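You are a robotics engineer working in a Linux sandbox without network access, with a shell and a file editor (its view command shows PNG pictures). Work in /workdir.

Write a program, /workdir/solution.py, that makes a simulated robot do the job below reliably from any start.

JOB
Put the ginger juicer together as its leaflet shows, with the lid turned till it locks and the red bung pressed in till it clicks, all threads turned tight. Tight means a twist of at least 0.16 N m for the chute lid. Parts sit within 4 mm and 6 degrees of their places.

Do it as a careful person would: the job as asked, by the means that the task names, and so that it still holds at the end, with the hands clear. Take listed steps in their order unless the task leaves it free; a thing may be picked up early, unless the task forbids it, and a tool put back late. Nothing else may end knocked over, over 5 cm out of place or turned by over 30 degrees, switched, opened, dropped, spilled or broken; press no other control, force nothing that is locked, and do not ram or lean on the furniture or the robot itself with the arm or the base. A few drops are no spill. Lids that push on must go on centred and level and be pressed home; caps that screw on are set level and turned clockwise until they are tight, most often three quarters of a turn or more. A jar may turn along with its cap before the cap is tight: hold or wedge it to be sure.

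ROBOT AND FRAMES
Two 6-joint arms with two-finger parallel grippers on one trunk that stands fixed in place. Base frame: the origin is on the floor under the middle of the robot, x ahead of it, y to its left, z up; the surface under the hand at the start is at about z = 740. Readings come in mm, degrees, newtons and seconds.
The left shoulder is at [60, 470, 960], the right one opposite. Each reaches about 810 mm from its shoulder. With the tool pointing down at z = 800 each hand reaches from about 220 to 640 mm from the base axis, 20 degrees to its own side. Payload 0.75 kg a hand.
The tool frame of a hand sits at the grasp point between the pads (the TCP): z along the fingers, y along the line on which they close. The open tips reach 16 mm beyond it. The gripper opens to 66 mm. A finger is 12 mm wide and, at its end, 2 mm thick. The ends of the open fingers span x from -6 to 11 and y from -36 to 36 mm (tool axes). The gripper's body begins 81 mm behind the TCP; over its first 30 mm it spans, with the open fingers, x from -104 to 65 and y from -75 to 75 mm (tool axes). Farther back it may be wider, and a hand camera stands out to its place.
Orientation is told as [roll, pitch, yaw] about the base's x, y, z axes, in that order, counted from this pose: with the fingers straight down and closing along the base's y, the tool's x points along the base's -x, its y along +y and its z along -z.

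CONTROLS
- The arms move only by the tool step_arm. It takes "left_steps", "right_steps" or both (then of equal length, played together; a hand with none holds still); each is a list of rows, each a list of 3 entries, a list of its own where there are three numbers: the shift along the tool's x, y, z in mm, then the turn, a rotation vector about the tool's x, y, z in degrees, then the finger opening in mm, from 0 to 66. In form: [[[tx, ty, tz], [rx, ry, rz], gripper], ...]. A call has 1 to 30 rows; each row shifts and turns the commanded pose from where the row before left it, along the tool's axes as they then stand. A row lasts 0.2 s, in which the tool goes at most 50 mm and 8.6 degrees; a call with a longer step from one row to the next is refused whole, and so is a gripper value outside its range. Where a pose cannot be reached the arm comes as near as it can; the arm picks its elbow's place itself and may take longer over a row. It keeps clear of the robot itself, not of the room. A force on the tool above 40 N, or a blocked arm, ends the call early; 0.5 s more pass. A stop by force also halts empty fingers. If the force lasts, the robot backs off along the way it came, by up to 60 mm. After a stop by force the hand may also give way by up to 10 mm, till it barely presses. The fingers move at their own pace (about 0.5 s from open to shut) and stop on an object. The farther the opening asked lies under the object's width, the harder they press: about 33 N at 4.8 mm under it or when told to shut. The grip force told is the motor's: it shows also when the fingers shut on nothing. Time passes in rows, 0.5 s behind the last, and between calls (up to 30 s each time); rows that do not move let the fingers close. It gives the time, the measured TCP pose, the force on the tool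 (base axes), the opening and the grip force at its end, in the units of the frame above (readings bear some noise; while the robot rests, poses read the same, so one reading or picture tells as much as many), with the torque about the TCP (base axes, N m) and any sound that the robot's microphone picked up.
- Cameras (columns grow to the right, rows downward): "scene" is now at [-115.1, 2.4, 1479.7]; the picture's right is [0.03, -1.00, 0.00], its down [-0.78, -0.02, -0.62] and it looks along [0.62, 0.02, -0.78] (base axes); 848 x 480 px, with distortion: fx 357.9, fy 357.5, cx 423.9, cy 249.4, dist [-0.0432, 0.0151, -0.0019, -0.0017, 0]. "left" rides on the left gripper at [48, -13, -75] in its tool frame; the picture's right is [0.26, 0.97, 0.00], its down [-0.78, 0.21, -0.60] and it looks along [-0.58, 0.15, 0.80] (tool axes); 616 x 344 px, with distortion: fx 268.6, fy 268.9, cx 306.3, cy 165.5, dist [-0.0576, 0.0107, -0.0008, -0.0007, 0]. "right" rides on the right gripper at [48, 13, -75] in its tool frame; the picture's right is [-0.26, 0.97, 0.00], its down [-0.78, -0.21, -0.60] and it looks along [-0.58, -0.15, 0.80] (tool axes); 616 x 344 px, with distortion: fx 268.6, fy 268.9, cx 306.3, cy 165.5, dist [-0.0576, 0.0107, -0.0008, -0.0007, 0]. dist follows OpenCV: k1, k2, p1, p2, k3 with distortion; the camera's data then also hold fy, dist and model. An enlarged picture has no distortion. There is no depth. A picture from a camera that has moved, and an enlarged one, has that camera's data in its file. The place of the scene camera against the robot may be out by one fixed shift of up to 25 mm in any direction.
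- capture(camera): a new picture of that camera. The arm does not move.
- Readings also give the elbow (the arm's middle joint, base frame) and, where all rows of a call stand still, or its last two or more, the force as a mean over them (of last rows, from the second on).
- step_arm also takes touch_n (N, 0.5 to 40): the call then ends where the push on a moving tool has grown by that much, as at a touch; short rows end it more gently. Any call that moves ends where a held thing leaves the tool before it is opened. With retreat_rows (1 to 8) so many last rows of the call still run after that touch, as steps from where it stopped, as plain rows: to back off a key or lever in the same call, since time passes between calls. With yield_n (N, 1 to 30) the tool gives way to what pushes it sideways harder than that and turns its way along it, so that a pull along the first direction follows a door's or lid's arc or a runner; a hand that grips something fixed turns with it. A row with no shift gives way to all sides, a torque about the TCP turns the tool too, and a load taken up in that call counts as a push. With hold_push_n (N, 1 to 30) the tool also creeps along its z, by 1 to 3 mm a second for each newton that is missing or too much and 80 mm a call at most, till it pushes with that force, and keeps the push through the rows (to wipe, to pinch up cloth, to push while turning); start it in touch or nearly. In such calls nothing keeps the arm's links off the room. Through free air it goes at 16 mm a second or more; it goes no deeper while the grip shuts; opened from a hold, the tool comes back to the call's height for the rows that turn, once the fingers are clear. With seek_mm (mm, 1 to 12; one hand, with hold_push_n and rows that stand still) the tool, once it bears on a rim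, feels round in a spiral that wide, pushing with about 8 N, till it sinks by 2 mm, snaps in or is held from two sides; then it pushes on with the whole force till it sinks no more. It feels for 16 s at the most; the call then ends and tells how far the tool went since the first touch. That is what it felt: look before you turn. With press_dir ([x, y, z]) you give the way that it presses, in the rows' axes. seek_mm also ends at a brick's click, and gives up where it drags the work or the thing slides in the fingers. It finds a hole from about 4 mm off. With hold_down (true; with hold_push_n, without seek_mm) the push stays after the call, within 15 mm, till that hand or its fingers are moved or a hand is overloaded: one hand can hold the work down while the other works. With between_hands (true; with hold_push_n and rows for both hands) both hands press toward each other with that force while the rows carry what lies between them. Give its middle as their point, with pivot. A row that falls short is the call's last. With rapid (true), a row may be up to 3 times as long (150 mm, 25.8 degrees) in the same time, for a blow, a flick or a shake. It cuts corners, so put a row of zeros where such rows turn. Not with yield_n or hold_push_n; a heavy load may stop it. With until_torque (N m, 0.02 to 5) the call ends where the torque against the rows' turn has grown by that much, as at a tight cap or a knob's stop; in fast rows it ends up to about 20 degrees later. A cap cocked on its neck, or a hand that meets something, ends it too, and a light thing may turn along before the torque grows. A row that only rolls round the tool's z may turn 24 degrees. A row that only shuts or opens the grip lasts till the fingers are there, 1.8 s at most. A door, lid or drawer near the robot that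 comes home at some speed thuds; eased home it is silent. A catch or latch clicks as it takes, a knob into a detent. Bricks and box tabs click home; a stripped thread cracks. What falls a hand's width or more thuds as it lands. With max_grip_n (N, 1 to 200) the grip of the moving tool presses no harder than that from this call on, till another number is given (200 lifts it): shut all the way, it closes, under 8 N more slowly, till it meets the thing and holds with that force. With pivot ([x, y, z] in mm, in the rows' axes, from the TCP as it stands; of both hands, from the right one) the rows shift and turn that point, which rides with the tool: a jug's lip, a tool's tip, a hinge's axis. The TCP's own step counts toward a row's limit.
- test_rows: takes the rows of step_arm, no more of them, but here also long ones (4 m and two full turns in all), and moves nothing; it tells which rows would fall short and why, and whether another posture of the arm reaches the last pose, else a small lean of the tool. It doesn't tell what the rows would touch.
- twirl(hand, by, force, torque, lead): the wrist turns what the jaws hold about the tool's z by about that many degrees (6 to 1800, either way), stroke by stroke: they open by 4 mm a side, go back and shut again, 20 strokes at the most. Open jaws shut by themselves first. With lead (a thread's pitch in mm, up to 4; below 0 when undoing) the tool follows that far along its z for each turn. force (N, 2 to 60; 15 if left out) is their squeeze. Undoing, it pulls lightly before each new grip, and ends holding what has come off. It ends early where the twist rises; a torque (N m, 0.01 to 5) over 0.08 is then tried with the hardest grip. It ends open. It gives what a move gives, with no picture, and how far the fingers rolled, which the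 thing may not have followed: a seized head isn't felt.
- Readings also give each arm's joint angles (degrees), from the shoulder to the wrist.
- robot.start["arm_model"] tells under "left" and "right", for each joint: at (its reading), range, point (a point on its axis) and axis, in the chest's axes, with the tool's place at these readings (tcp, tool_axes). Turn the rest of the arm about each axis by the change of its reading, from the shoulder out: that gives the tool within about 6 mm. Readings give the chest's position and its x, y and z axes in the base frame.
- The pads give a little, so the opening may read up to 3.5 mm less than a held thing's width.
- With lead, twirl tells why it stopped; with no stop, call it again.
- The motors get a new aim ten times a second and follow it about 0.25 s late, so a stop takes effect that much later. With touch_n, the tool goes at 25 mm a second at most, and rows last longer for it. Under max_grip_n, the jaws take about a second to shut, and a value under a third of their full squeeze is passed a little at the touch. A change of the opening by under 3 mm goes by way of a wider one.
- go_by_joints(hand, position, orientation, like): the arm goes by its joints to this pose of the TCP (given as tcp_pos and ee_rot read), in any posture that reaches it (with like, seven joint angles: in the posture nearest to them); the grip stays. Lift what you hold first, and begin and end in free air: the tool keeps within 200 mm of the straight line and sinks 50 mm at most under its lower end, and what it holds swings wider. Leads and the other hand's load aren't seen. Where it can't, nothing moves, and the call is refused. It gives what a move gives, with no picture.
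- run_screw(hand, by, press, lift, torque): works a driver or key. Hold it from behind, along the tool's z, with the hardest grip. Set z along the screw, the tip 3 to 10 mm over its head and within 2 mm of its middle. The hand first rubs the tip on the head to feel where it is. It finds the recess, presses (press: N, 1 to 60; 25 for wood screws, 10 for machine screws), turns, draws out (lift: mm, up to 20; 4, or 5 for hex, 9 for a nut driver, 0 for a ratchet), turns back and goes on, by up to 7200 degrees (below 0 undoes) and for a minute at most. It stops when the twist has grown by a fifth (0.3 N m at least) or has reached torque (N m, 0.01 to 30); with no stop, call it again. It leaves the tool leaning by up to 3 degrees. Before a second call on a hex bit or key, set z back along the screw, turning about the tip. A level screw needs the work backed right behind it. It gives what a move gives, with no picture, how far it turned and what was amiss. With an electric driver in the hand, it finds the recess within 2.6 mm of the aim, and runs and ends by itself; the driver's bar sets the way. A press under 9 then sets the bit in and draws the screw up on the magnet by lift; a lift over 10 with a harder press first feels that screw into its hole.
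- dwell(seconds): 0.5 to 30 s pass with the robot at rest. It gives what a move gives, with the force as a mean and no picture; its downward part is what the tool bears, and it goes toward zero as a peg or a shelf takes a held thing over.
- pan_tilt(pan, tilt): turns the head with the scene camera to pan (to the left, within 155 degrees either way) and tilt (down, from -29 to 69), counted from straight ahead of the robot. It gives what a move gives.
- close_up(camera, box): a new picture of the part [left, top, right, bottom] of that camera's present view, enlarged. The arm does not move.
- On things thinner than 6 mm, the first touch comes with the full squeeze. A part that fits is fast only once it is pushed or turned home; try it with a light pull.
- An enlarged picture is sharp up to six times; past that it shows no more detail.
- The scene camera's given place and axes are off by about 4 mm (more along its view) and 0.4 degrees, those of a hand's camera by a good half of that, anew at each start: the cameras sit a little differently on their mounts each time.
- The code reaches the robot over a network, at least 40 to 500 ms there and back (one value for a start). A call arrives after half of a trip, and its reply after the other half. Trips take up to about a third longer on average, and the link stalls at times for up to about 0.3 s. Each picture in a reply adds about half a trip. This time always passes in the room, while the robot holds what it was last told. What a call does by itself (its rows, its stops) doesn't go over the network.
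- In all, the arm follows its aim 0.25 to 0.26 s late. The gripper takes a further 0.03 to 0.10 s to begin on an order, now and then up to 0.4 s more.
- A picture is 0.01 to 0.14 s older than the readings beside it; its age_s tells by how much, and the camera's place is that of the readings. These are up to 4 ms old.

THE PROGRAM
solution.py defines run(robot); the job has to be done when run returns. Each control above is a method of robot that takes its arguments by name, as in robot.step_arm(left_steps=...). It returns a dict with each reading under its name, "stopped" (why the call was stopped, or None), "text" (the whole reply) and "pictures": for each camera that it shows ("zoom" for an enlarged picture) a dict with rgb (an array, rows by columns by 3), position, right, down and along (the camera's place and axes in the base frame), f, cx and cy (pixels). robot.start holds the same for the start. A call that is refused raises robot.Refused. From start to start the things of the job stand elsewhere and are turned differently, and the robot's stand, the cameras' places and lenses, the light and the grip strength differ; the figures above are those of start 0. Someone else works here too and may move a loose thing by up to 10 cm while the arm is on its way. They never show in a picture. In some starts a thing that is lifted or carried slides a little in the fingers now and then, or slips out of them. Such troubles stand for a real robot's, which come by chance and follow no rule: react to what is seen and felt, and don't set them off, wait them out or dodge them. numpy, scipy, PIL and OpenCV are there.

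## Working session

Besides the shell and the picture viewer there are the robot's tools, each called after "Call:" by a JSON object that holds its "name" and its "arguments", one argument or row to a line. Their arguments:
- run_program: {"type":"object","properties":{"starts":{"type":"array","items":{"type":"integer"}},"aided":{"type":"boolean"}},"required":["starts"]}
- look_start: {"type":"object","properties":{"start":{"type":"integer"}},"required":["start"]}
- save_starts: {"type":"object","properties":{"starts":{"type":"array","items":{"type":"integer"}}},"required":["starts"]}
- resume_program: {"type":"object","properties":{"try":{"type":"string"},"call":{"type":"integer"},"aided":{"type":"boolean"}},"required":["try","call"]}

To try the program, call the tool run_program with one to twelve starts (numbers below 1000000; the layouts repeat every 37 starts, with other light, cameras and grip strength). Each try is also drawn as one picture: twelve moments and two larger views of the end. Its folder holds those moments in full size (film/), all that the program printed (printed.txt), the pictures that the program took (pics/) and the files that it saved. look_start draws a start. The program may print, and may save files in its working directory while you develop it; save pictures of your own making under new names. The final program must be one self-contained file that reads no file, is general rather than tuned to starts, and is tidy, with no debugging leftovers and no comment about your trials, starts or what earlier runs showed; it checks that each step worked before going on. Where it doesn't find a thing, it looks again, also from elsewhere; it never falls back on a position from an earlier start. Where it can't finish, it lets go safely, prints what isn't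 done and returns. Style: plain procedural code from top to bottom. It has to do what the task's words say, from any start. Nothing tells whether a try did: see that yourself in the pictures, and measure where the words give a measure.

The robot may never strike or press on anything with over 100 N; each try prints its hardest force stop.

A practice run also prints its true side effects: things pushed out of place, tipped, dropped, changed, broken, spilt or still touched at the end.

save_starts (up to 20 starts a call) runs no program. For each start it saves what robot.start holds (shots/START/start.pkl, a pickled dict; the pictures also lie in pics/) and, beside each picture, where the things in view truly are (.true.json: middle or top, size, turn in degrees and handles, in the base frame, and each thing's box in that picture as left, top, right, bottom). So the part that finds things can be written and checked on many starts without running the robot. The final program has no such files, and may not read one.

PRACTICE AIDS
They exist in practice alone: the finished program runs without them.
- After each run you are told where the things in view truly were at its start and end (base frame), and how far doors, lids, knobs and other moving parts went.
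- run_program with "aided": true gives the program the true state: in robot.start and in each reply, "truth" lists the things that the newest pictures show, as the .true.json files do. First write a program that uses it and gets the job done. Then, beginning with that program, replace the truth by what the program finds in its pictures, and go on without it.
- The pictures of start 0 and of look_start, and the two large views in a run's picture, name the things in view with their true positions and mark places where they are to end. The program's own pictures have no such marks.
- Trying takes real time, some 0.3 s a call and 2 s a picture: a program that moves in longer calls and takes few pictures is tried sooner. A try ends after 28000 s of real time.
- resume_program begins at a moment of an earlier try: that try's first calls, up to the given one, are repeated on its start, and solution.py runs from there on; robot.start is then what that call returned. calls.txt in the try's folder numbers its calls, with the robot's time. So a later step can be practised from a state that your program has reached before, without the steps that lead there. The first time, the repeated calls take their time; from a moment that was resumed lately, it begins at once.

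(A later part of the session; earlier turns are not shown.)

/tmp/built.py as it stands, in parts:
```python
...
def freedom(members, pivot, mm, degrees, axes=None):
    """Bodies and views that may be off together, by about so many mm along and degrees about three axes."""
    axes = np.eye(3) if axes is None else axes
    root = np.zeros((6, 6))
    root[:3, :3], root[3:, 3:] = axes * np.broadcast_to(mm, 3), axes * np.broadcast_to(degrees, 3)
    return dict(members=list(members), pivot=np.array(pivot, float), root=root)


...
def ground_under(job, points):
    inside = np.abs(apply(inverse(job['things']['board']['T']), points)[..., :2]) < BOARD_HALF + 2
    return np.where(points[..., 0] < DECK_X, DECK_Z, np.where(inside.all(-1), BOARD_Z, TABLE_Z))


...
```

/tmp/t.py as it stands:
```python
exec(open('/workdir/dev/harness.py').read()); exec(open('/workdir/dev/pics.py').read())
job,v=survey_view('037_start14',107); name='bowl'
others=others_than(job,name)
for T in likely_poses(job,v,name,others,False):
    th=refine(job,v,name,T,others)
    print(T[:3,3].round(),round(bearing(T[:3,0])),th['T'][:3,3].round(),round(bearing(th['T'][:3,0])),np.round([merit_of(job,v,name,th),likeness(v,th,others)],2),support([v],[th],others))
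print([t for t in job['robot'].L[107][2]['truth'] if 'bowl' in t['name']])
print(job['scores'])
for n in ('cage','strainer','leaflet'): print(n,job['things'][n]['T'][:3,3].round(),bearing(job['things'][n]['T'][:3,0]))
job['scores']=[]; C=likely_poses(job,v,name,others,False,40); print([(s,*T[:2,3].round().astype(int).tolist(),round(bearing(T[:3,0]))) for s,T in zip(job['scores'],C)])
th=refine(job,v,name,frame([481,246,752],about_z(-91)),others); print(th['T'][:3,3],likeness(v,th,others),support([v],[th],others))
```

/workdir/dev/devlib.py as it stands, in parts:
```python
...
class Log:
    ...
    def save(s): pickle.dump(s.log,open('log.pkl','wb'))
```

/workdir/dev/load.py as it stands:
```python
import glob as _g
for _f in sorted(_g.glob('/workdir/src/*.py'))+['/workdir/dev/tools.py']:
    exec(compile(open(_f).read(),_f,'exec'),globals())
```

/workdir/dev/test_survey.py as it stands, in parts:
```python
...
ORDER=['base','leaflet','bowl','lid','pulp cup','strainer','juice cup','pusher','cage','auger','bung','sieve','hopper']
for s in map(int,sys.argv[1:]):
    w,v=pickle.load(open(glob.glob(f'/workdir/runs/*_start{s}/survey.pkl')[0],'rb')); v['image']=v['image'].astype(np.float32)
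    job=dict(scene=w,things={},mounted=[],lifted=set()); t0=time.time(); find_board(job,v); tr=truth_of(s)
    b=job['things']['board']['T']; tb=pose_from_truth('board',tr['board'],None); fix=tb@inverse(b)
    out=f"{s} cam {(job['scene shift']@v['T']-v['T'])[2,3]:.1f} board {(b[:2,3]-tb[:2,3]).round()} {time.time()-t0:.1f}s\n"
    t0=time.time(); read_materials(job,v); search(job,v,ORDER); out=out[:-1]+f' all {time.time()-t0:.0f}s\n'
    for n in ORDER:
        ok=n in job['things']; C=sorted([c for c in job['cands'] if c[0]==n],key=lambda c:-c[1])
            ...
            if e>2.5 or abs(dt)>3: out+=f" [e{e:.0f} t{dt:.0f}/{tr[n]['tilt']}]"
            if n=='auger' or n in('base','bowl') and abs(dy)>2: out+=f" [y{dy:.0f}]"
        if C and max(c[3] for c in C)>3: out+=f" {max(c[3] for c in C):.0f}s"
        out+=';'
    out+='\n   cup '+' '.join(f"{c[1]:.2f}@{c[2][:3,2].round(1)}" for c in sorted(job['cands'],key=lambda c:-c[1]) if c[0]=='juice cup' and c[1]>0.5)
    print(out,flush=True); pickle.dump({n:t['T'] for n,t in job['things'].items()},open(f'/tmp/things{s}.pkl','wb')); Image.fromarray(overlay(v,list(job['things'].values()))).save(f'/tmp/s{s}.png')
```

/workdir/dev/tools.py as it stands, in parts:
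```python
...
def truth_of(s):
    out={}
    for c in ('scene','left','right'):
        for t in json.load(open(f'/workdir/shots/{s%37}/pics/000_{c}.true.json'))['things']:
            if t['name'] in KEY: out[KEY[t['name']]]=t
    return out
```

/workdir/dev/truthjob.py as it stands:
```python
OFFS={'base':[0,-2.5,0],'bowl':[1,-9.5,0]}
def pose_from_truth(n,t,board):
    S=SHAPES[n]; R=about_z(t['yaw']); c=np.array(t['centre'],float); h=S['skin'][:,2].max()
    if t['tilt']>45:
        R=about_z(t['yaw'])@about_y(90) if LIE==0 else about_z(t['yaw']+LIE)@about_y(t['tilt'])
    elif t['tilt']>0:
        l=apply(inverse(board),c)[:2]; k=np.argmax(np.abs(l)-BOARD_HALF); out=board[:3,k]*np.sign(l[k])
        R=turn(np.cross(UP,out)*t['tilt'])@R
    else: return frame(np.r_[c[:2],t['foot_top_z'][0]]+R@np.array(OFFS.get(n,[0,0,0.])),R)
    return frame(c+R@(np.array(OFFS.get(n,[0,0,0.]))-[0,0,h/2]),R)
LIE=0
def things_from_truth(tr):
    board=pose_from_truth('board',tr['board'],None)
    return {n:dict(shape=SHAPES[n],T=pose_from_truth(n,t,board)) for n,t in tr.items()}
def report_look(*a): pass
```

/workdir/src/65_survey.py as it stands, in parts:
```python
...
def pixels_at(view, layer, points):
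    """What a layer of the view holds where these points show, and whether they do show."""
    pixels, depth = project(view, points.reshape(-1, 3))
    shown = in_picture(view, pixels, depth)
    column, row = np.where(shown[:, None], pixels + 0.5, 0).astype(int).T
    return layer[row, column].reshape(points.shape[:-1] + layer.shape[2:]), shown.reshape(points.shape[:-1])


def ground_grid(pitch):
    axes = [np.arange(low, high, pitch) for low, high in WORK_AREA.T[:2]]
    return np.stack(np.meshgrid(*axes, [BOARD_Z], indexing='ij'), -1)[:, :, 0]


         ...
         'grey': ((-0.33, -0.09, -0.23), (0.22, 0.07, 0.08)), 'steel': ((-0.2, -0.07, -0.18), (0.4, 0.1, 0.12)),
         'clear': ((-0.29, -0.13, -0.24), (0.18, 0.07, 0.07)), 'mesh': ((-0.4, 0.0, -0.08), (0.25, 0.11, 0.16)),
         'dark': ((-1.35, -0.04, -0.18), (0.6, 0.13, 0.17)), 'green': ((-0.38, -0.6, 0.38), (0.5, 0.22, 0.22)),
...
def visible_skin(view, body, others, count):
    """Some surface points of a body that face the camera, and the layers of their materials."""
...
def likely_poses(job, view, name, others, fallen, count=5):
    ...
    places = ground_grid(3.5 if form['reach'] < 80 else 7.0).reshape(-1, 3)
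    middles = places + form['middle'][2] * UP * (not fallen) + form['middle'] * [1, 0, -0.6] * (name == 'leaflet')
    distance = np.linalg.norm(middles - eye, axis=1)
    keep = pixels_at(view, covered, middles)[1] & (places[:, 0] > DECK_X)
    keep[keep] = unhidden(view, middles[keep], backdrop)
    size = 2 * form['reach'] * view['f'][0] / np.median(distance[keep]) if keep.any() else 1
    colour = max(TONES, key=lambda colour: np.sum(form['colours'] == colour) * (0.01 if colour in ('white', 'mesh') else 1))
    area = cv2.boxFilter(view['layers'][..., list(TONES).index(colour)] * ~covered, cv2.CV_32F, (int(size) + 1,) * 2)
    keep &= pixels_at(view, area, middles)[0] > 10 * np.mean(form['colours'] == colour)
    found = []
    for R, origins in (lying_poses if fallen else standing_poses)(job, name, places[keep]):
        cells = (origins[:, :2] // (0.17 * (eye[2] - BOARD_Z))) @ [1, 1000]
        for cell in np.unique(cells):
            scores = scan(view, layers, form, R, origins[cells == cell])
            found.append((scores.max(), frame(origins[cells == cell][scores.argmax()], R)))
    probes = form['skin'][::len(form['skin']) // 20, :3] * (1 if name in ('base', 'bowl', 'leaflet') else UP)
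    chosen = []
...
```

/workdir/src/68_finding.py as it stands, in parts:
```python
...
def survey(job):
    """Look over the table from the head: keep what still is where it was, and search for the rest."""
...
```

Call:
{"name": "run_program", "arguments": {
  "starts": [37,39,42,44,45,46,48,49,51,52,53,54],
  "aided": true
}}

```text
start 37: the program ran to its end; ended at 13 s after 10 calls; force stops 0; side effects: none; picture: runs/038_start37/film.png
truly, at the start (base frame, mm): juicer base middle [476.0, 58.0, 816.0], turned -177.0 degrees; juice cup middle [626.0, -222.0, 788.0], turned 3.0 degrees; froth sieve middle [320.0, -246.0, 764.0], turned 24.0 degrees; pulp cup middle [453.0, -217.0, 788.0], turned 36.0 degrees; juicing bowl middle [563.0, 306.0, 783.0], turned -169.0 degrees; wiper cage middle [353.0, 392.0, 772.0], turned 102.0 degrees; strainer screen middle [564.0, -71.0, 779.0], turned 175.0 degrees; juicer auger middle [359.0, 233.0, 780.0], turned 164.0 degrees; feed hopper middle [334.0, -126.0, 768.0], turned 143.0 degrees; ginger pusher middle [426.0, -60.0, 791.0], turned -14.0 degrees; spout bung middle [356.0, -342.0, 769.0], turned -91.0 degrees; chute lid middle [450.0, -417.0, 775.0], turned 62.0 degrees; juicer prep board middle [479.0, -20.0, 746.0], turned -91.0 degrees; bung holder middle [356.0, -342.0, 759.0], turned -91.0 degrees
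truly, at the end (base frame, mm): juicer base middle [476.0, 58.0, 816.0], turned -177.0 degrees; juice cup middle [626.0, -222.0, 788.0], turned 3.0 degrees; froth sieve middle [320.0, -246.0, 764.0], turned 24.0 degrees; pulp cup middle [453.0, -217.0, 788.0], turned 36.0 degrees; juicing bowl middle [563.0, 306.0, 783.0], turned -169.0 degrees; wiper cage middle [353.0, 392.0, 772.0], turned 102.0 degrees; strainer screen middle [564.0, -71.0, 779.0], turned 175.0 degrees; juicer auger middle [359.0, 233.0, 780.0], turned 164.0 degrees; feed hopper middle [334.0, -126.0, 768.0], turned 143.0 degrees; ginger pusher middle [426.0, -60.0, 791.0], turned -14.0 degrees; spout bung middle [356.0, -342.0, 769.0], turned -91.0 degrees; chute lid middle [450.0, -417.0, 775.0], turned 62.0 degrees; bung holder middle [356.0, -342.0, 759.0], turned -91.0 degrees

start 39: the program ran to its end; ended at 17 s after 10 calls; force stops 0; side effects: none; picture: runs/038_start39/film.png
truly, at the start (base frame, mm): juicer base middle [552.0, -23.0, 816.0], turned -54.0 degrees; juice cup middle [581.0, -243.0, 788.0], turned -91.0 degrees; froth sieve middle [459.0, -425.0, 752.0], turned -145.0 degrees; pulp cup middle [360.0, -202.0, 788.0], turned 94.0 degrees; juicing bowl middle [603.0, 246.0, 783.0], turned 6.0 degrees; wiper cage middle [421.0, 349.0, 777.0], turned -36.0 degrees; strainer screen middle [404.0, 196.0, 779.0], turned 46.0 degrees; juicer auger middle [289.0, 371.0, 773.0], turned -167.0 degrees; feed hopper middle [328.0, -30.0, 768.0], turned 111.0 degrees; ginger pusher middle [308.0, -273.0, 791.0], turned 76.0 degrees; spout bung middle [353.0, -341.0, 769.0], turned -91.0 degrees; chute lid middle [574.0, -360.0, 778.0], turned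 84.0 degrees; bung holder middle [353.0, -341.0, 759.0], turned -91.0 degrees; juicer prep board middle [472.0, -17.0, 746.0], turned -91.0 degrees
truly, at the end (base frame, mm): juicer base middle [552.0, -23.0, 816.0], turned -54.0 degrees; juice cup middle [581.0, -243.0, 788.0], turned -91.0 degrees; froth sieve middle [459.0, -425.0, 752.0], turned -145.0 degrees; pulp cup middle [360.0, -202.0, 788.0], turned 94.0 degrees; juicing bowl middle [603.0, 246.0, 783.0], turned 6.0 degrees; wiper cage middle [421.0, 349.0, 777.0], turned -36.0 degrees; strainer screen middle [404.0, 196.0, 779.0], turned 46.0 degrees; juicer auger middle [289.0, 371.0, 773.0], turned -167.0 degrees; feed hopper middle [328.0, -30.0, 768.0], turned 111.0 degrees; ginger pusher middle [308.0, -273.0, 791.0], turned 76.0 degrees; spout bung middle [353.0, -341.0, 769.0], turned -91.0 degrees; chute lid middle [574.0, -360.0, 778.0], turned 84.0 degrees; bung holder middle [353.0, -341.0, 759.0], turned -91.0 degrees

start 42: the program ran to its end; ended at 13 s after 10 calls; force stops 0; side effects: none; picture: runs/038_start42/film.png
truly, at the start (base frame, mm): juicer base middle [621.0, 133.0, 816.0], turned -94.0 degrees; juice cup middle [464.0, -211.0, 788.0], turned -37.0 degrees; froth sieve middle [390.0, 129.0, 764.0], turned -150.0 degrees; pulp cup middle [434.0, -98.0, 788.0], turned -144.0 degrees; juicing bowl middle [654.0, 421.0, 783.0], turned -10.0 degrees; wiper cage middle [389.0, 399.0, 777.0], turned 41.0 degrees; strainer screen middle [342.0, 237.0, 779.0], turned -55.0 degrees; juicer auger middle [377.0, 525.0, 772.0], turned 16.0 degrees; feed hopper middle [418.0, 23.0, 768.0], turned -18.0 degrees; ginger pusher middle [321.0, -82.0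, 791.0], turned -123.0 degrees; spout bung middle [365.0, -209.0, 769.0], turned -90.0 degrees; chute lid middle [580.0, -200.0, 778.0], turned -90.0 degrees; juicer prep board middle [481.0, 116.0, 746.0], turned -90.0 degrees; bung holder middle [365.0, -209.0, 759.0], turned -90.0 degrees
truly, at the end (base frame, mm): juicer base middle [621.0, 133.0, 816.0], turned -94.0 degrees; juice cup middle [464.0, -211.0, 788.0], turned -37.0 degrees; froth sieve middle [390.0, 129.0, 764.0], turned -150.0 degrees; pulp cup middle [434.0, -98.0, 788.0], turned -144.0 degrees; juicing bowl middle [654.0, 421.0, 783.0], turned -10.0 degrees; wiper cage middle [389.0, 399.0, 777.0], turned 41.0 degrees; strainer screen middle [342.0, 237.0, 779.0], turned -55.0 degrees; juicer auger middle [377.0, 525.0, 772.0], turned 16.0 degrees; feed hopper middle [418.0, 23.0, 768.0], turned -18.0 degrees; ginger pusher middle [321.0, -82.0, 791.0], turned -123.0 degrees; spout bung middle [365.0, -209.0, 769.0], turned -90.0 degrees; chute lid middle [580.0, -200.0, 778.0], turned -90.0 degrees

start 44: the program ran to its end; ended at 16 s after 8 calls; force stops 0; side effects: none; picture: runs/038_start44/film.png
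truly, at the start (base frame, mm): juicer base middle [542.0, 30.0, 816.0], turned -90.0 degrees; juice cup middle [673.0, -83.0, 782.0], turned -42.0 degrees; froth sieve middle [589.0, -182.0, 764.0], turned 47.0 degrees; pulp cup middle [469.0, -203.0, 788.0], turned -76.0 degrees; juicing bowl middle [628.0, 346.0, 783.0], turned -89.0 degrees; wiper cage middle [455.0, 439.0, 772.0], turned -40.0 degrees; strainer screen middle [393.0, 50.0, 779.0], turned -21.0 degrees; juicer auger middle [294.0, 253.0, 774.0], turned -158.0 degrees; feed hopper middle [354.0, -157.0, 768.0], turned 81.0 degrees; ginger pusher middle [437.0, -129.0, 791.0], turned -173.0 degrees; spout bung middle [365.0, -295.0, 769.0], turned -90.0 degrees; chute lid middle [589.0, -372.0, 774.0], turned -16.0 degrees; juicer prep board middle [480.0, 30.0, 746.0], turned -90.0 degrees; bung holder middle [365.0, -295.0, 759.0], turned -90.0 degrees
truly, at the end (base frame, mm): juicer base middle [542.0, 30.0, 816.0], turned -90.0 degrees; juice cup middle [673.0, -83.0, 782.0], turned -42.0 degrees; froth sieve middle [589.0, -182.0, 764.0], turned 47.0 degrees; pulp cup middle [469.0, -203.0, 788.0], turned -76.0 degrees; juicing bowl middle [628.0, 346.0, 783.0], turned -89.0 degrees; wiper cage middle [455.0, 439.0, 772.0], turned -40.0 degrees; strainer screen middle [393.0, 50.0, 779.0], turned -21.0 degrees; juicer auger middle [294.0, 253.0, 774.0], turned -158.0 degrees; feed hopper middle [354.0, -157.0, 768.0], turned 81.0 degrees; ginger pusher middle [437.0, -129.0, 791.0], turned -173.0 degrees; spout bung middle [365.0, -295.0, 769.0], turned -90.0 degrees; chute lid middle [589.0, -372.0, 774.0], turned -16.0 degrees; bung holder middle [365.0, -295.0, 759.0], turned -90.0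 degrees

start 45: the program ran to its end; ended at 12 s after 10 calls; force stops 0; side effects: none; picture: runs/038_start45/film.png
truly, at the start (base frame, mm): juicer base middle [609.0, 95.0, 816.0], turned -94.0 degrees; juice cup middle [420.0, -10.0, 788.0], turned -151.0 degrees; froth sieve middle [468.0, 127.0, 764.0], turned -155.0 degrees; pulp cup middle [462.0, -318.0, 776.0], turned 133.0 degrees; juicing bowl middle [509.0, 452.0, 783.0], turned 176.0 degrees; wiper cage middle [383.0, 296.0, 777.0], turned 110.0 degrees; strainer screen middle [566.0, 309.0, 779.0], turned -10.0 degrees; juicer auger middle [384.0, 196.0, 780.0], turned -108.0 degrees; feed hopper middle [508.0, -154.0, 768.0], turned -44.0 degrees; ginger pusher middle [551.0, -337.0, 779.0], turned -115.0 degrees; spout bung middle [413.0, -229.0, 769.0], turned -90.0 degrees; chute lid middle [642.0, -218.0, 778.0], turned -176.0 degrees; bung holder middle [413.0, -229.0, 759.0], turned -90.0 degrees; juicer prep board middle [529.0, 95.0, 746.0], turned -90.0 degrees
truly, at the end (base frame, mm): juicer base middle [609.0, 95.0, 816.0], turned -94.0 degrees; juice cup middle [420.0, -10.0, 788.0], turned -151.0 degrees; froth sieve middle [468.0, 127.0, 764.0], turned -155.0 degrees; pulp cup middle [462.0, -318.0, 776.0], turned 133.0 degrees; juicing bowl middle [509.0, 452.0, 783.0], turned 176.0 degrees; wiper cage middle [383.0, 296.0, 777.0], turned 110.0 degrees; strainer screen middle [566.0, 309.0, 779.0], turned -10.0 degrees; juicer auger middle [384.0, 196.0, 780.0], turned -108.0 degrees; feed hopper middle [508.0, -154.0, 768.0], turned -44.0 degrees; ginger pusher middle [551.0, -337.0, 779.0], turned -115.0 degrees; spout bung middle [413.0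, -229.0, 769.0], turned -90.0 degrees; chute lid middle [642.0, -218.0, 778.0], turned -176.0 degrees

start 46: the program ran to its end; ended at 15 s after 10 calls; force stops 0; side effects: none; picture: runs/038_start46/film.png
truly, at the start (base frame, mm): juicer base middle [593.0, 80.0, 816.0], turned -90.0 degrees; juice cup middle [725.0, -130.0, 782.0], turned -4.0 degrees; froth sieve middle [470.0, -106.0, 764.0], turned 34.0 degrees; pulp cup middle [367.0, -334.0, 781.0], turned 173.0 degrees; juicing bowl middle [661.0, 290.0, 783.0], turned 2.0 degrees; wiper cage middle [420.0, 139.0, 777.0], turned -65.0 degrees; strainer screen middle [420.0, 294.0, 779.0], turned 90.0 degrees; juicer auger middle [515.0, 450.0, 780.0], turned -135.0 degrees; feed hopper middle [477.0, 16.0, 768.0], turned -36.0 degrees; ginger pusher middle [502.0, -322.0, 779.0], turned 122.0 degrees; spout bung middle [415.0, -245.0, 769.0], turned -90.0 degrees; chute lid middle [621.0, -275.0, 778.0], turned -16.0 degrees; bung holder middle [415.0, -245.0, 759.0], turned -90.0 degrees; juicer prep board middle [530.0, 80.0, 746.0], turned -90.0 degrees
truly, at the end (base frame, mm): juicer base middle [593.0, 80.0, 816.0], turned -90.0 degrees; juice cup middle [725.0, -130.0, 782.0], turned -4.0 degrees; froth sieve middle [470.0, -106.0, 764.0], turned 34.0 degrees; pulp cup middle [367.0, -334.0, 781.0], turned 173.0 degrees; juicing bowl middle [661.0, 290.0, 783.0], turned 2.0 degrees; wiper cage middle [420.0, 139.0, 777.0], turned -65.0 degrees; strainer screen middle [420.0, 294.0, 779.0], turned 90.0 degrees; juicer auger middle [515.0, 450.0, 780.0], turned -135.0 degrees; feed hopper middle [477.0, 16.0, 768.0], turned -36.0 degrees; ginger pusher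 middle [502.0, -322.0, 779.0], turned 122.0 degrees; spout bung middle [415.0, -245.0, 769.0], turned -90.0 degrees; chute lid middle [621.0, -275.0, 778.0], turned -16.0 degrees

start 48: the program ran to its end; ended at 14 s after 10 calls; force stops 0; side effects: none; picture: runs/038_start48/film.png
truly, at the start (base frame, mm): juicer base middle [587.0, 72.0, 816.0], turned 106.0 degrees; juice cup middle [559.0, -155.0, 788.0], turned -68.0 degrees; froth sieve middle [328.0, -173.0, 764.0], turned -126.0 degrees; pulp cup middle [346.0, 76.0, 788.0], turned -18.0 degrees; juicing bowl middle [585.0, 346.0, 783.0], turned -90.0 degrees; wiper cage middle [438.0, 492.0, 771.0], turned -33.0 degrees; strainer screen middle [353.0, 271.0, 779.0], turned 32.0 degrees; juicer auger middle [453.0, 361.0, 780.0], turned -161.0 degrees; feed hopper middle [337.0, -48.0, 768.0], turned -156.0 degrees; ginger pusher middle [435.0, -248.0, 791.0], turned 93.0 degrees; spout bung middle [365.0, -245.0, 769.0], turned -90.0 degrees; chute lid middle [580.0, -337.0, 773.0], turned -128.0 degrees; bung holder middle [365.0, -245.0, 759.0], turned -90.0 degrees; juicer prep board middle [480.0, 80.0, 746.0], turned -90.0 degrees
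truly, at the end (base frame, mm): juicer base middle [587.0, 72.0, 816.0], turned 106.0 degrees; juice cup middle [559.0, -155.0, 788.0], turned -68.0 degrees; froth sieve middle [328.0, -173.0, 764.0], turned -126.0 degrees; pulp cup middle [346.0, 76.0, 788.0], turned -18.0 degrees; juicing bowl middle [585.0, 346.0, 783.0], turned -90.0 degrees; wiper cage middle [438.0, 492.0, 771.0], turned -33.0 degrees; strainer screen middle [353.0, 271.0, 779.0], turned 32.0 degrees; juicer auger middle [453.0, 361.0, 780.0], turned -161.0 degrees; feed hopper middle [337.0, -48.0, 768.0], turned -156.0 degrees; ginger pusher middle [435.0, -248.0, 791.0], turned 93.0 degrees; spout bung middle [365.0, -245.0, 769.0], turned -90.0 degrees; chute lid middle [580.0, -337.0, 773.0], turned -128.0 degrees

start 49: the program ran to its end; ended at 11 s after 8 calls; force stops 0; side effects: none; picture: runs/038_start49/film.png
truly, at the start (base frame, mm): juicer base middle [538.0, -20.0, 816.0], turned -89.0 degrees; juice cup middle [394.0, -97.0, 788.0], turned -134.0 degrees; froth sieve middle [466.0, -434.0, 752.0], turned 151.0 degrees; pulp cup middle [673.0, -220.0, 782.0], turned -17.0 degrees; juicing bowl middle [594.0, 254.0, 783.0], turned -5.0 degrees; wiper cage middle [447.0, 395.0, 771.0], turned 39.0 degrees; strainer screen middle [317.0, 157.0, 779.0], turned -44.0 degrees; juicer auger middle [340.0, 317.0, 780.0], turned -149.0 degrees; feed hopper middle [416.0, 17.0, 768.0], turned 64.0 degrees; ginger pusher middle [373.0, -216.0, 791.0], turned -145.0 degrees; spout bung middle [363.0, -347.0, 769.0], turned -89.0 degrees; chute lid middle [578.0, -335.0, 778.0], turned -89.0 degrees; juicer prep board middle [475.0, -21.0, 746.0],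 turned -89.0 degrees; bung holder middle [363.0, -347.0, 759.0], turned -89.0 degrees
truly, at the end (base frame, mm): juicer base middle [538.0, -20.0, 816.0], turned -89.0 degrees; juice cup middle [394.0, -97.0, 788.0], turned -134.0 degrees; froth sieve middle [466.0, -434.0, 752.0], turned 151.0 degrees; pulp cup middle [673.0, -220.0, 782.0], turned -17.0 degrees; juicing bowl middle [594.0, 254.0, 783.0], turned -5.0 degrees; wiper cage middle [447.0, 395.0, 771.0], turned 39.0 degrees; strainer screen middle [317.0, 157.0, 779.0], turned -44.0 degrees; juicer auger middle [340.0, 317.0, 780.0], turned -149.0 degrees; feed hopper middle [416.0, 17.0, 768.0], turned 64.0 degrees; ginger pusher middle [373.0, -216.0, 791.0], turned -145.0 degrees; spout bung middle [363.0, -347.0, 769.0], turned -89.0 degrees; chute lid middle [578.0, -335.0, 778.0], turned -89.0 degrees; bung holder middle [363.0, -347.0, 759.0], turned -89.0 degrees

start 51: the program ran to its end; ended at 14 s after 10 calls; force stops 0; side effects: none; picture: runs/038_start51/film.png
truly, at the start (base frame, mm): juicer base middle [448.0, 26.0, 816.0], turned -16.0 degrees; juice cup middle [535.0, -194.0, 788.0], turned -94.0 degrees; froth sieve middle [318.0, -189.0, 764.0], turned 70.0 degrees; pulp cup middle [324.0, -277.0, 788.0], turned -166.0 degrees; juicing bowl middle [536.0, 239.0, 783.0], turned -91.0 degrees; wiper cage middle [397.0, 332.0, 777.0], turned 104.0 degrees; strainer screen middle [395.0, 176.0, 779.0], turned -91.0 degrees; juicer auger middle [304.0, 353.0, 780.0], turned 106.0 degrees; feed hopper middle [372.0, -437.0, 756.0], turned 160.0 degrees; ginger pusher middle [581.0, -125.0, 791.0], turned -179.0 degrees; spout bung middle [304.0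, -348.0, 769.0], turned -91.0 degrees; chute lid middle [536.0, -430.0, 774.0], turned 95.0 degrees; juicer prep board middle [426.0, -25.0, 746.0], turned -91.0 degrees; bung holder middle [304.0, -348.0, 759.0], turned -91.0 degrees
truly, at the end (base frame, mm): juicer base middle [448.0, 26.0, 816.0], turned -16.0 degrees; juice cup middle [535.0, -194.0, 788.0], turned -94.0 degrees; froth sieve middle [318.0, -189.0, 764.0], turned 70.0 degrees; pulp cup middle [324.0, -277.0, 788.0], turned -166.0 degrees; juicing bowl middle [536.0, 239.0, 783.0], turned -91.0 degrees; wiper cage middle [397.0, 332.0, 777.0], turned 104.0 degrees; strainer screen middle [395.0, 176.0, 779.0], turned -91.0 degrees; juicer auger middle [304.0, 353.0, 780.0], turned 106.0 degrees; feed hopper middle [372.0, -437.0, 756.0], turned 160.0 degrees; ginger pusher middle [581.0, -125.0, 791.0], turned -179.0 degrees; spout bung middle [304.0, -348.0, 769.0], turned -91.0 degrees; chute lid middle [536.0, -430.0, 774.0], turned 95.0 degrees; bung holder middle [304.0, -348.0, 759.0], turned -91.0 degrees

start 52: the program ran to its end; ended at 12 s after 10 calls; force stops 0; side effects: none; picture: runs/038_start52/film.png
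truly, at the start (base frame, mm): juicer base middle [554.0, 6.0, 816.0], turned 100.0 degrees; juice cup middle [592.0, -192.0, 788.0], turned -130.0 degrees; froth sieve middle [550.0, -434.0, 752.0], turned 10.0 degrees; pulp cup middle [472.0, -223.0, 788.0], turned -136.0 degrees; juicing bowl middle [634.0, 293.0, 783.0], turned -162.0 degrees; wiper cage middle [356.0, 82.0, 777.0], turned 141.0 degrees; strainer screen middle [323.0, 381.0, 774.0], turned -97.0 degrees; juicer auger middle [322.0, 260.0, 780.0], turned -62.0 degrees; feed hopper middle [387.0, -48.0, 768.0], turned -150.0 degrees; ginger pusher middle [319.0, -176.0, 791.0], turned 179.0 degrees; spout bung middle [365.0, -345.0, 769.0], turned -90.0 degrees; chute lid middle [580.0, -335.0, 778.0], turned -90.0 degrees; bung holder middle [365.0, -345.0, 759.0], turned -90.0 degrees; juicer prep board middle [480.0, -20.0, 746.0], turned -90.0 degrees
truly, at the end (base frame, mm): juicer base middle [554.0, 6.0, 816.0], turned 100.0 degrees; juice cup middle [592.0, -192.0, 788.0], turned -130.0 degrees; froth sieve middle [550.0, -434.0, 752.0], turned 10.0 degrees; pulp cup middle [472.0, -223.0, 788.0], turned -136.0 degrees; juicing bowl middle [634.0, 293.0, 783.0], turned -162.0 degrees; wiper cage middle [356.0, 82.0, 777.0], turned 141.0 degrees; strainer screen middle [323.0, 381.0, 774.0], turned -97.0 degrees; juicer auger middle [322.0, 260.0, 780.0], turned -62.0 degrees; feed hopper middle [387.0, -48.0, 768.0], turned -150.0 degrees; ginger pusher middle [319.0, -176.0, 791.0], turned 179.0 degrees; spout bung middle [365.0, -345.0, 769.0], turned -90.0 degrees; chute lid middle [580.0, -335.0, 778.0], turned -90.0 degrees; bung holder middle [365.0, -345.0, 759.0], turned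 -90.0 degrees

start 53: the program ran to its end; ended at 15 s after 8 calls; force stops 0; side effects: none; picture: runs/038_start53/film.png
truly, at the start (base frame, mm): juicer base middle [537.0, -22.0, 816.0], turned -89.0 degrees; juice cup middle [588.0, -224.0, 788.0], turned -89.0 degrees; froth sieve middle [453.0, -351.0, 764.0], turned 156.0 degrees; pulp cup middle [665.0, -110.0, 783.0], turned -144.0 degrees; juicing bowl middle [608.0, 308.0, 783.0], turned -61.0 degrees; wiper cage middle [432.0, 372.0, 774.0], turned -75.0 degrees; strainer screen middle [324.0, 94.0, 779.0], turned -38.0 degrees; juicer auger middle [423.0, 63.0, 780.0], turned -75.0 degrees; feed hopper middle [411.0, -66.0, 768.0], turned 170.0 degrees; ginger pusher middle [506.0, -254.0, 791.0], turned 171.0 degrees; spout bung middle [366.0, -350.0, 769.0], turned -89.0 degrees; chute lid middle [589.0, -413.0, 776.0], turned -22.0 degrees; juicer prep board middle [474.0, -23.0, 746.0], turned -89.0 degrees; bung holder middle [366.0, -350.0, 759.0], turned -89.0 degrees
truly, at the end (base frame, mm): juicer base middle [537.0, -22.0, 816.0], turned -89.0 degrees; juice cup middle [588.0, -224.0, 788.0], turned -89.0 degrees; froth sieve middle [453.0, -351.0, 764.0], turned 156.0 degrees; pulp cup middle [665.0, -110.0, 783.0], turned -144.0 degrees; juicing bowl middle [608.0, 308.0, 783.0], turned -61.0 degrees; wiper cage middle [432.0, 372.0, 774.0], turned -75.0 degrees; strainer screen middle [324.0, 94.0, 779.0], turned -38.0 degrees; juicer auger middle [423.0, 63.0, 780.0], turned -75.0 degrees; feed hopper middle [411.0, -66.0, 768.0], turned 170.0 degrees; ginger pusher middle [506.0, -254.0, 791.0], turned 171.0 degrees; spout bung middle [366.0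, -350.0, 769.0], turned -89.0 degrees; chute lid middle [589.0, -413.0, 776.0], turned -22.0 degrees; bung holder middle [366.0, -350.0, 759.0], turned -89.0 degrees

start 54: the program ran to its end; ended at 13 s after 10 calls; force stops 0; side effects: none; picture: runs/038_start54/film.png
truly, at the start (base frame, mm): juicer base middle [480.0, 73.0, 816.0], turned -177.0 degrees; juice cup middle [458.0, -91.0, 788.0], turned 46.0 degrees; froth sieve middle [284.0, -77.0, 764.0], turned -140.0 degrees; pulp cup middle [417.0, -252.0, 788.0], turned -87.0 degrees; juicing bowl middle [558.0, 285.0, 783.0], turned -106.0 degrees; wiper cage middle [394.0, 433.0, 773.0], turned -171.0 degrees; strainer screen middle [419.0, 233.0, 779.0], turned 28.0 degrees; juicer auger middle [325.0, 288.0, 780.0], turned -111.0 degrees; feed hopper middle [595.0, -122.0, 768.0], turned 27.0 degrees; ginger pusher middle [350.0, -390.0, 779.0], turned -127.0 degrees; spout bung middle [315.0, -295.0, 769.0], turned -90.0 degrees; chute lid middle [529.0, -312.0, 778.0], turned -52.0 degrees; juicer prep board middle [430.0, 30.0, 746.0], turned -90.0 degrees; bung holder middle [315.0, -295.0, 759.0], turned -90.0 degrees
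truly, at the end (base frame, mm): juicer base middle [480.0, 73.0, 816.0], turned -177.0 degrees; juice cup middle [458.0, -91.0, 788.0], turned 46.0 degrees; froth sieve middle [284.0, -77.0, 764.0], turned -140.0 degrees; pulp cup middle [417.0, -252.0, 788.0], turned -87.0 degrees; juicing bowl middle [558.0, 285.0, 783.0], turned -106.0 degrees; wiper cage middle [394.0, 433.0, 773.0], turned -171.0 degrees; strainer screen middle [419.0, 233.0, 779.0], turned 28.0 degrees; juicer auger middle [325.0, 288.0, 780.0], turned -111.0 degrees; feed hopper middle [595.0, -122.0, 768.0], turned 27.0 degrees; ginger pusher middle [350.0, -390.0, 779.0], turned -127.0 degrees; spout bung middle [315.0, -295.0, 769.0], turned -90.0 degrees; chute lid middle [529.0, -312.0, 778.0], turned -52.0 degrees; bung holder middle [315.0, -295.0, 759.0], turned -90.0 degrees
```

```bash
cd /workdir; export OMP_NUM_THREADS=1 OPENBLAS_NUM_THREADS=1; cat > dev/mosaics.py <<'E'
exec(open('/workdir/dev/load.py').read()); exec(open('/workdir/dev/truthjob.py').read())
def mosaics(which=None):
    for f in sorted(glob.glob('/workdir/runs/*_start*/survey.pkl')):
        s=int(f.split('start')[1].split('/')[0])
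        if which and s not in which: continue
        d=pickle.load(open(f,'rb')); w,v=d[:2]; v['image']=v['image'].astype(np.float32); v['screens']=[]
        tr=dict(truth_of(s%37)); tr.update(d[2] if len(d)>2 else {})
        yield s,w,v,tr
E
cat > /tmp/tones.py <<'E'
exec(open('/workdir/dev/mosaics.py').read())
S={}
for s,w,v,tr in mosaics():
    th=things_from_truth(tr); th={n:t for n,t in th.items() if tr[n]['tilt']<5}; B=list(th.values())
    fit([v],B,[freedom([v],v['T'][:3,3],12,0.5)],guesses=200); fit([v],B,[freedom([v],th['board']['T'][:3,3],3,0.4)],guesses=30)
    job=dict(things=th); smooth = cv2.GaussianBlur(v['image'], (0, 0), 0.8) + 6
    grid = ground_grid(12.0).reshape(-1, 3)
    colour, shown = pixels_at(v, smooth, grid[ground_under(job, grid) == BOARD_Z]); colour=colour[shown]
    warmth = np.log(colour[:, 0] / colour[:, 2])
    wood = np.median(colour[colour[:, 1] * warmth.clip(0, 0.5) >= np.median(colour[:, 1] * warmth.clip(0, 0.5))], axis=0)
    tone = np.log(smooth / wood) @ np.float32([[0, 1, 0], [1, -1, 1], [0, 0, -1]])
    own={}
    for n,t in th.items():
        if n=='board': continue
        pts,mat=visible_skin(v,t,[b for b in B if b is not t],800); x=pixels_at(v,tone,pts)[0]
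        for m in np.unique(mat):
            if (mat==m).sum()>15: S.setdefault((list(TONES)[m],n),[]).append((s,np.median(x[mat==m],0),x[mat==m]))
    print(s,wood.round(),np.round(np.log(wood[0]/wood[1]),2),np.round(np.log(wood[1]/wood[2]),2),S[('clear','bowl')][-1][1].round(2))
pickle.dump(S,open('/tmp/tones.pkl','wb'))
for k,L in sorted(S.items()):
    M=np.array([l[1] for l in L]); mean,sp=np.array(TONES[k[0]]); lk=[np.exp(-0.5*(((l[2]-mean)/sp)**2).sum(1)).mean() for l in L]
    print(f'{str(k):24}',len(L),'med',np.median(M,0).round(2),'lo',M.min(0).round(2),'hi',M.max(0).round(2),'like',np.round([min(lk),np.median(lk)],2))
E
python /tmp/tones.py
```

```text
1 [232. 184. 125.] 0.23 0.38 [-0.32 -0.14 -0.27]
10 [232. 193. 130.] 0.18 0.4 [-0.34 -0.14 -0.27]
13 [194. 164. 114.] 0.17 0.36 [-0.29 -0.13 -0.27]
19 [248. 199. 132.] 0.22 0.41 [-0.3  -0.12 -0.25]
22 [222. 188. 132.] 0.17 0.35 [-0.36 -0.11 -0.24]
27 [224. 182. 130.] 0.21 0.34 [-0.31 -0.13 -0.26]
3 [214. 185. 134.] 0.14 0.33 [-0.34 -0.15 -0.27]
30 [224. 192. 135.] 0.15 0.35 [-0.29 -0.12 -0.26]
32 [232. 194. 137.] 0.18 0.35 [-0.25 -0.11 -0.24]
35 [241. 203. 143.] 0.17 0.35 [-0.34 -0.09 -0.24]
4 [257. 211. 149.] 0.2 0.34 [-0.34 -0.07 -0.22]
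6 [231. 194. 136.] 0.18 0.36 [-0.3  -0.14 -0.26]
37 [230. 197. 140.] 0.15 0.34 [-0.3  -0.12 -0.26]
39 [225. 189. 135.] 0.17 0.34 [-0.29 -0.12 -0.26]
42 [245. 199. 133.] 0.21 0.41 [-0.29 -0.12 -0.26]
44 [211. 188. 134.] 0.11 0.34 [-0.29 -0.15 -0.27]
45 [242. 201. 139.] 0.18 0.37 [-0.23 -0.15 -0.27]
46 [252. 204. 141.] 0.21 0.37 [-0.37 -0.13 -0.27]
48 [212. 181. 124.] 0.16 0.38 [-0.41 -0.13 -0.25]
49 [222. 183. 125.] 0.19 0.38 [-0.33 -0.14 -0.29]
51 [238. 183. 121.] 0.26 0.41 [-0.37 -0.12 -0.25]
52 [226. 190. 134.] 0.17 0.35 [-0.36 -0.16 -0.27]
53 [245. 194. 132.] 0.23 0.38 [-0.29 -0.13 -0.26]
54 [227. 187. 135.] 0.2 0.32 [-0.26 -0.12 -0.25]
('brown', 'auger')       16 med [-0.92  0.31  0.18] lo [-1.01  0.27  0.08] hi [-0.8   0.38  0.22] like [0.55 0.66]
('clear', 'bowl')        23 med [-0.31 -0.13 -0.26] lo [-0.41 -0.16 -0.29] hi [-0.23 -0.07 -0.22] like [0.46 0.62]
('dark', 'base')         24 med [-1.09 -0.07 -0.27] lo [-1.17 -0.09 -0.28] hi [-1.01 -0.02 -0.24] like [0.63 0.67]
('dark', 'bowl')         23 med [-1.01 -0.05 -0.24] lo [-1.05 -0.08 -0.27] hi [-0.85  0.03 -0.09] like [0.54 0.63]
('dark', 'lid')          15 med [-1.2  -0.05 -0.24] lo [-1.26 -0.1  -0.28] hi [-1.16  0.02 -0.22] like [0.65 0.69]
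('dark', 'pulp cup')     20 med [-1.05  0.04 -0.15] lo [-1.15 -0.08 -0.25] hi [-0.95  0.09 -0.08] like [0.35 0.43]
('dark', 'strainer')     23 med [-0.96  0.01 -0.15] lo [-1.1  -0.04 -0.22] hi [-0.86  0.06 -0.09] like [0.42 0.55]
('fork', 'base')         11 med [-1.2  -0.02 -0.19] lo [-1.32 -0.05 -0.21] hi [-0.99  0.06 -0.14] like [0.58 0.75]
('green', 'bowl')        20 med [-0.29 -0.59  0.38] lo [-0.44 -0.63  0.31] hi [-0.15 -0.51  0.41] like [0.68 0.73]
('green', 'juice cup')   16 med [-0.46 -0.51  0.43] lo [-0.55 -0.57  0.29] hi [-0.34 -0.44  0.45] like [0.34 0.5 ]
('green', 'pusher')      19 med [-0.31 -0.6   0.37] lo [-0.36 -0.66  0.35] hi [-0.17 -0.57  0.43] like [0.64 0.71]
('grey', 'sieve')        24 med [-0.31 -0.08 -0.25] lo [-0.46 -0.11 -0.28] hi [-0.17 -0.04 -0.2 ] like [0.36 0.47]
('mesh', 'strainer')     23 med [-0.44  0.05 -0.03] lo [-0.59  0.01 -0.12] hi [-0.33  0.1   0.  ] like [0.41 0.58]
('orange', 'cage')       15 med [-0.46  0.37  0.47] lo [-0.52  0.32  0.38] hi [-0.36  0.42  0.57] like [0.45 0.56]
('red', 'bung')          24 med [-0.85  0.84 -0.08] lo [-0.95  0.79 -0.11] hi [-0.76  0.9  -0.06] like [0.65 0.73]
('steel', 'auger')       16 med [-0.2  -0.03 -0.19] lo [-0.38 -0.07 -0.22] hi [-0.12  0.01 -0.14] like [0.46 0.53]
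('steel', 'base')        24 med [-0.21 -0.07 -0.2 ] lo [-0.28 -0.08 -0.22] hi [-0.17 -0.03 -0.17] like [0.72 0.77]
('white', 'base')        24 med [-0.02 -0.08 -0.19] lo [-0.11 -0.1  -0.22] hi [ 0.04 -0.05 -0.16] like [0.46 0.58]
('white', 'hopper')      23 med [-0.13 -0.1  -0.25] lo [-0.21 -0.11 -0.26] hi [ 0.02 -0.06 -0.22] like [0.51 0.62]
('wood', 'holder')       24 med [-0.27  0.09  0.01] lo [-0.36  0.07 -0.01] hi [-0.17  0.13  0.04] like [0.42 0.57]
```

```bash
cd /workdir; export OMP_NUM_THREADS=1 OPENBLAS_NUM_THREADS=1
python - <<'E'
import re
p='/workdir/src/65_survey.py'; s=open(p).read()
s=s.replace("'clear': ((-0.29, -0.13, -0.24), (0.18, 0.07, 0.07))","'clear': ((-0.31, -0.11, -0.24), (0.18, 0.08, 0.08))")
s=s.replace("[0] > 10 * np.mean(form['colours'] == colour)","[0] > 6 * np.mean(form['colours'] == colour)")
open(p,'w').write(s)
p='/workdir/dev/test_survey.py'; s=open(p).read()
s=s.replace("exec(open('/workdir/dev/load.py').read()); exec(open('/workdir/dev/truthjob.py').read())","exec(open('/workdir/dev/mosaics.py').read())")
s=s.replace("""for s in map(int,sys.argv[1:]):
    w,v=pickle.load(open(glob.glob(f'/workdir/runs/*_start{s}/survey.pkl')[0],'rb')); v['image']=v['image'].astype(np.float32)
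""","for s,w,v,tr in mosaics(list(map(int,sys.argv[1:]))):\n").replace("; tr=truth_of(s)","")
s=s.replace("""    out+='\\n   cup '+' '.join(f"{c[1]:.2f}@{c[2][:3,2].round(1)}" for c in sorted(job['cands'],key=lambda c:-c[1]) if c[0]=='juice cup' and c[1]>0.5)\n""","")
s=s.replace("""out+=f" {n[:4]} {C[0][1] if C else 0:.2f}/{far[0] if far else 0:.2f}\"""","""m0,m1=C[0][1] if C else 0,far[0] if far else 0; mark=len(out); out+=f" {n[:4]} {m0:.2f}/{m1:.2f}"; mark2=len(out)""")
s=s.replace("        out+=';'","        out=out[:mark] if len(out)==mark2 and (n=='leaflet' or m0>0.72 and m0-m1>0.15) else out+';'").replace("if n=='auger' or n in","if n in").replace("f' all {time.time()-t0:.0f}s\\n'","f' all {time.time()-t0:.0f}s '")
open(p,'w').write(s)
E
python /tmp/t.py 2>&1 | head -3
(python dev/test_survey.py 1 3 4 6 10 13 19 22 27 30 32 35 > /tmp/a.txt 2>&1 &  python dev/test_survey.py 37 39 42 44 45 46 48 49 51 52 53 54 > /tmp/b.txt 2>&1; wait); cat /tmp/a.txt /tmp/b.txt
```

```text
[484. 243. 752.] -96 [483. 247. 752.] -92 [0.76 0.76] [(0.798106288927265, 607)]
[701. -16. 740.] -72 [700. -19. 740.] -74 [0.   0.21] [(0.512998674926909, 350)]
[484. 243. 752.] -72 [483. 247. 752.] -92 [0.76 0.76] [(0.8015139421150976, 607)]
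1 cam 13.1 board [14. 14.] 0.3s all 25s  base 0.88/0.77 10s; bowl 0.76/0.40 8s;
10 cam 6.0 board [ -5. -12.] 0.3s all 33s  base 0.88/0.77 11s; leaf 0.64/0.44 4s; bowl 0.75/0.40 12s; juic 0.81/0.72; auge 0.69/0.00;
13 cam 11.6 board [  3. -14.] 0.4s all 31s  base 0.87/0.77 14s; leaf 0.66/0.48 4s; bowl 0.79/0.33 8s;
19 cam 6.5 board [9. 7.] 0.4s all 27s  base 0.86/0.75 12s; bowl 0.74/0.36 7s;
22 cam 9.7 board [  7. -12.] 0.4s all 40s  base 0.90/0.78 14s; leaf 0.72/0.50 3s; bowl 0.76/0.36 10s; hopp 0.54/0.40 MISSING 7s;
27 cam 5.6 board [-1.  9.] 0.4s all 27s  base 0.90/0.85 13s; bowl 0.78/0.35 6s; juic 0.74/0.73;
3 cam 4.8 board [10. 10.] 0.3s all 30s  base 0.81/0.75 11s; bowl 0.75/0.49 8s; auge 0.65/0.44 [e3 t1/25];
30 cam 9.8 board [ 8. 11.] 0.3s all 26s  base 0.86/0.72 9s; bowl 0.70/0.27 7s; stra 0.67/0.48 4s; juic 0.81/0.54 [e3 t2/17];
32 cam 8.6 board [  2. -11.] 0.3s all 25s  base 0.89/0.76 9s; bowl 0.79/0.40 [e3 t0/0] 6s; lid 0.82/0.31 [e3 t1/9]; stra 0.69/0.25 [e3 t0/0]; juic 0.94/0.30 [e3 t0/0]; cage 0.80/0.09 [e3 t0/0]; auge 0.64/0.53 [e3 t2/20]; bung 0.84/0.00 [e3 t0/0];
35 cam 4.8 board [-12.   5.] 0.3s all 24s  base 0.88/0.81 8s; bowl 0.79/0.00 8s; pulp 0.74/0.39 [e3 t0/0]; stra 0.75/0.27 [e3 t0/0]; push 0.87/0.51 [e4 t-0/82]; bung 0.79/0.00 [e3 t0/0]; siev 0.87/0.47 [e3 t0/0];
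4 cam 10.2 board [-11.  -3.] 0.3s all 23s  base 0.84/0.68 8s; bowl 0.80/0.46 6s; stra 0.71/0.36; push 0.85/0.53 [e3 t-0/82];
6 cam -3.8 board [3. 9.] 0.4s all 26s  base 0.85/0.68 12s; bowl 0.76/0.26 7s; lid 0.83/0.21 [e4 t0/9]; stra 0.72/0.32; push 0.87/0.46 [e3 t-0/82]; cage 0.85/0.14 [e3 t0/0];
37 cam 6.0 board [12.  9.] 0.4s all 21s  base 0.88/0.70 9s; bowl 0.75/0.32 5s; bung 0.79/0.00 [e3 t0/0];
39 cam 6.2 board [-9. 15.] 0.3s all 31s  base 0.85/0.68 11s; leaf 0.67/0.47 3s; bowl 0.77/0.33 [e3 t0/0] 10s; lid 0.89/0.23 [e3 t0/0]; cage 0.87/0.30 [e3 t0/0]; auge 0.77/0.21 [e4 t-1/24]; siev 0.89/0.47 [e3 t0/0];
42 cam 12.0 board [  8. -14.] 0.4s all 31s  base 0.88/0.74 10s; bowl 0.62/0.36 7s; siev 0.60/0.47 [e6 t165/0];
44 cam -2.6 board [-11.  -3.] 0.3s all 26s  base 0.88/0.78 10s; bowl 0.75/0.40 7s; auge 0.65/0.55;
45 cam 7.9 board [-2. 12.] 0.4s all 23s  base 0.86/0.74 9s; bowl 0.74/0.34 7s; pulp 0.92/0.33 [e3 t0/0]; stra 0.68/0.41;
46 cam -0.0 board [-5. 11.] 0.3s all 23s  base 0.89/0.77 9s; bowl 0.78/0.37 6s;
48 cam 6.0 board [-10.  14.] 0.3s all 28s  base 0.86/0.81 11s; bowl 0.78/0.39 9s;
49 cam 6.6 board [  1. -10.] 0.4s all 24s  base 0.88/0.76 10s; bowl 0.72/0.27 [e3 t0/0] 7s; lid 0.88/0.34 [e3 t0/0]; pulp 0.81/0.54 [e3 t1/15]; stra 0.77/0.30 [e4 t0/0]; push 0.88/0.28 [e3 t0/0]; cage 0.84/0.21 [e3 t-0/10]; auge 0.78/0.24 [e3 t0/0]; bung 0.82/0.00 [e3 t0/0]; siev 0.88/0.41 [e4 t0/0];
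51 cam -2.6 board [-2. 15.] 0.3s all 22s  base 0.88/0.79 10s; bowl 0.78/0.41 6s;
52 cam 11.9 board [-17.   8.] 0.4s all 29s  base 0.86/0.78 13s; bowl 0.77/0.28 9s;
53 cam 13.4 board [ -5. -16.] 0.4s all 25s  base 0.87/0.76 8s; bowl 0.76/0.41 9s; lid 0.86/0.37 [e3 t1/12]; auge 0.69/0.28; siev 0.71/0.44;
54 cam -1.8 board [ 9. 10.] 0.4s all 31s  base 0.86/0.68 12s; bowl 0.73/0.35 6s; stra 0.67/0.48 5s;
```

```bash
cd /workdir; python -c "
from PIL import Image
im=Image.open('/tmp/s42.png'); print(im.size); im.crop((250,100,1000,600)).save('/tmp/m.png')"
```

```text
(1824, 619)
```

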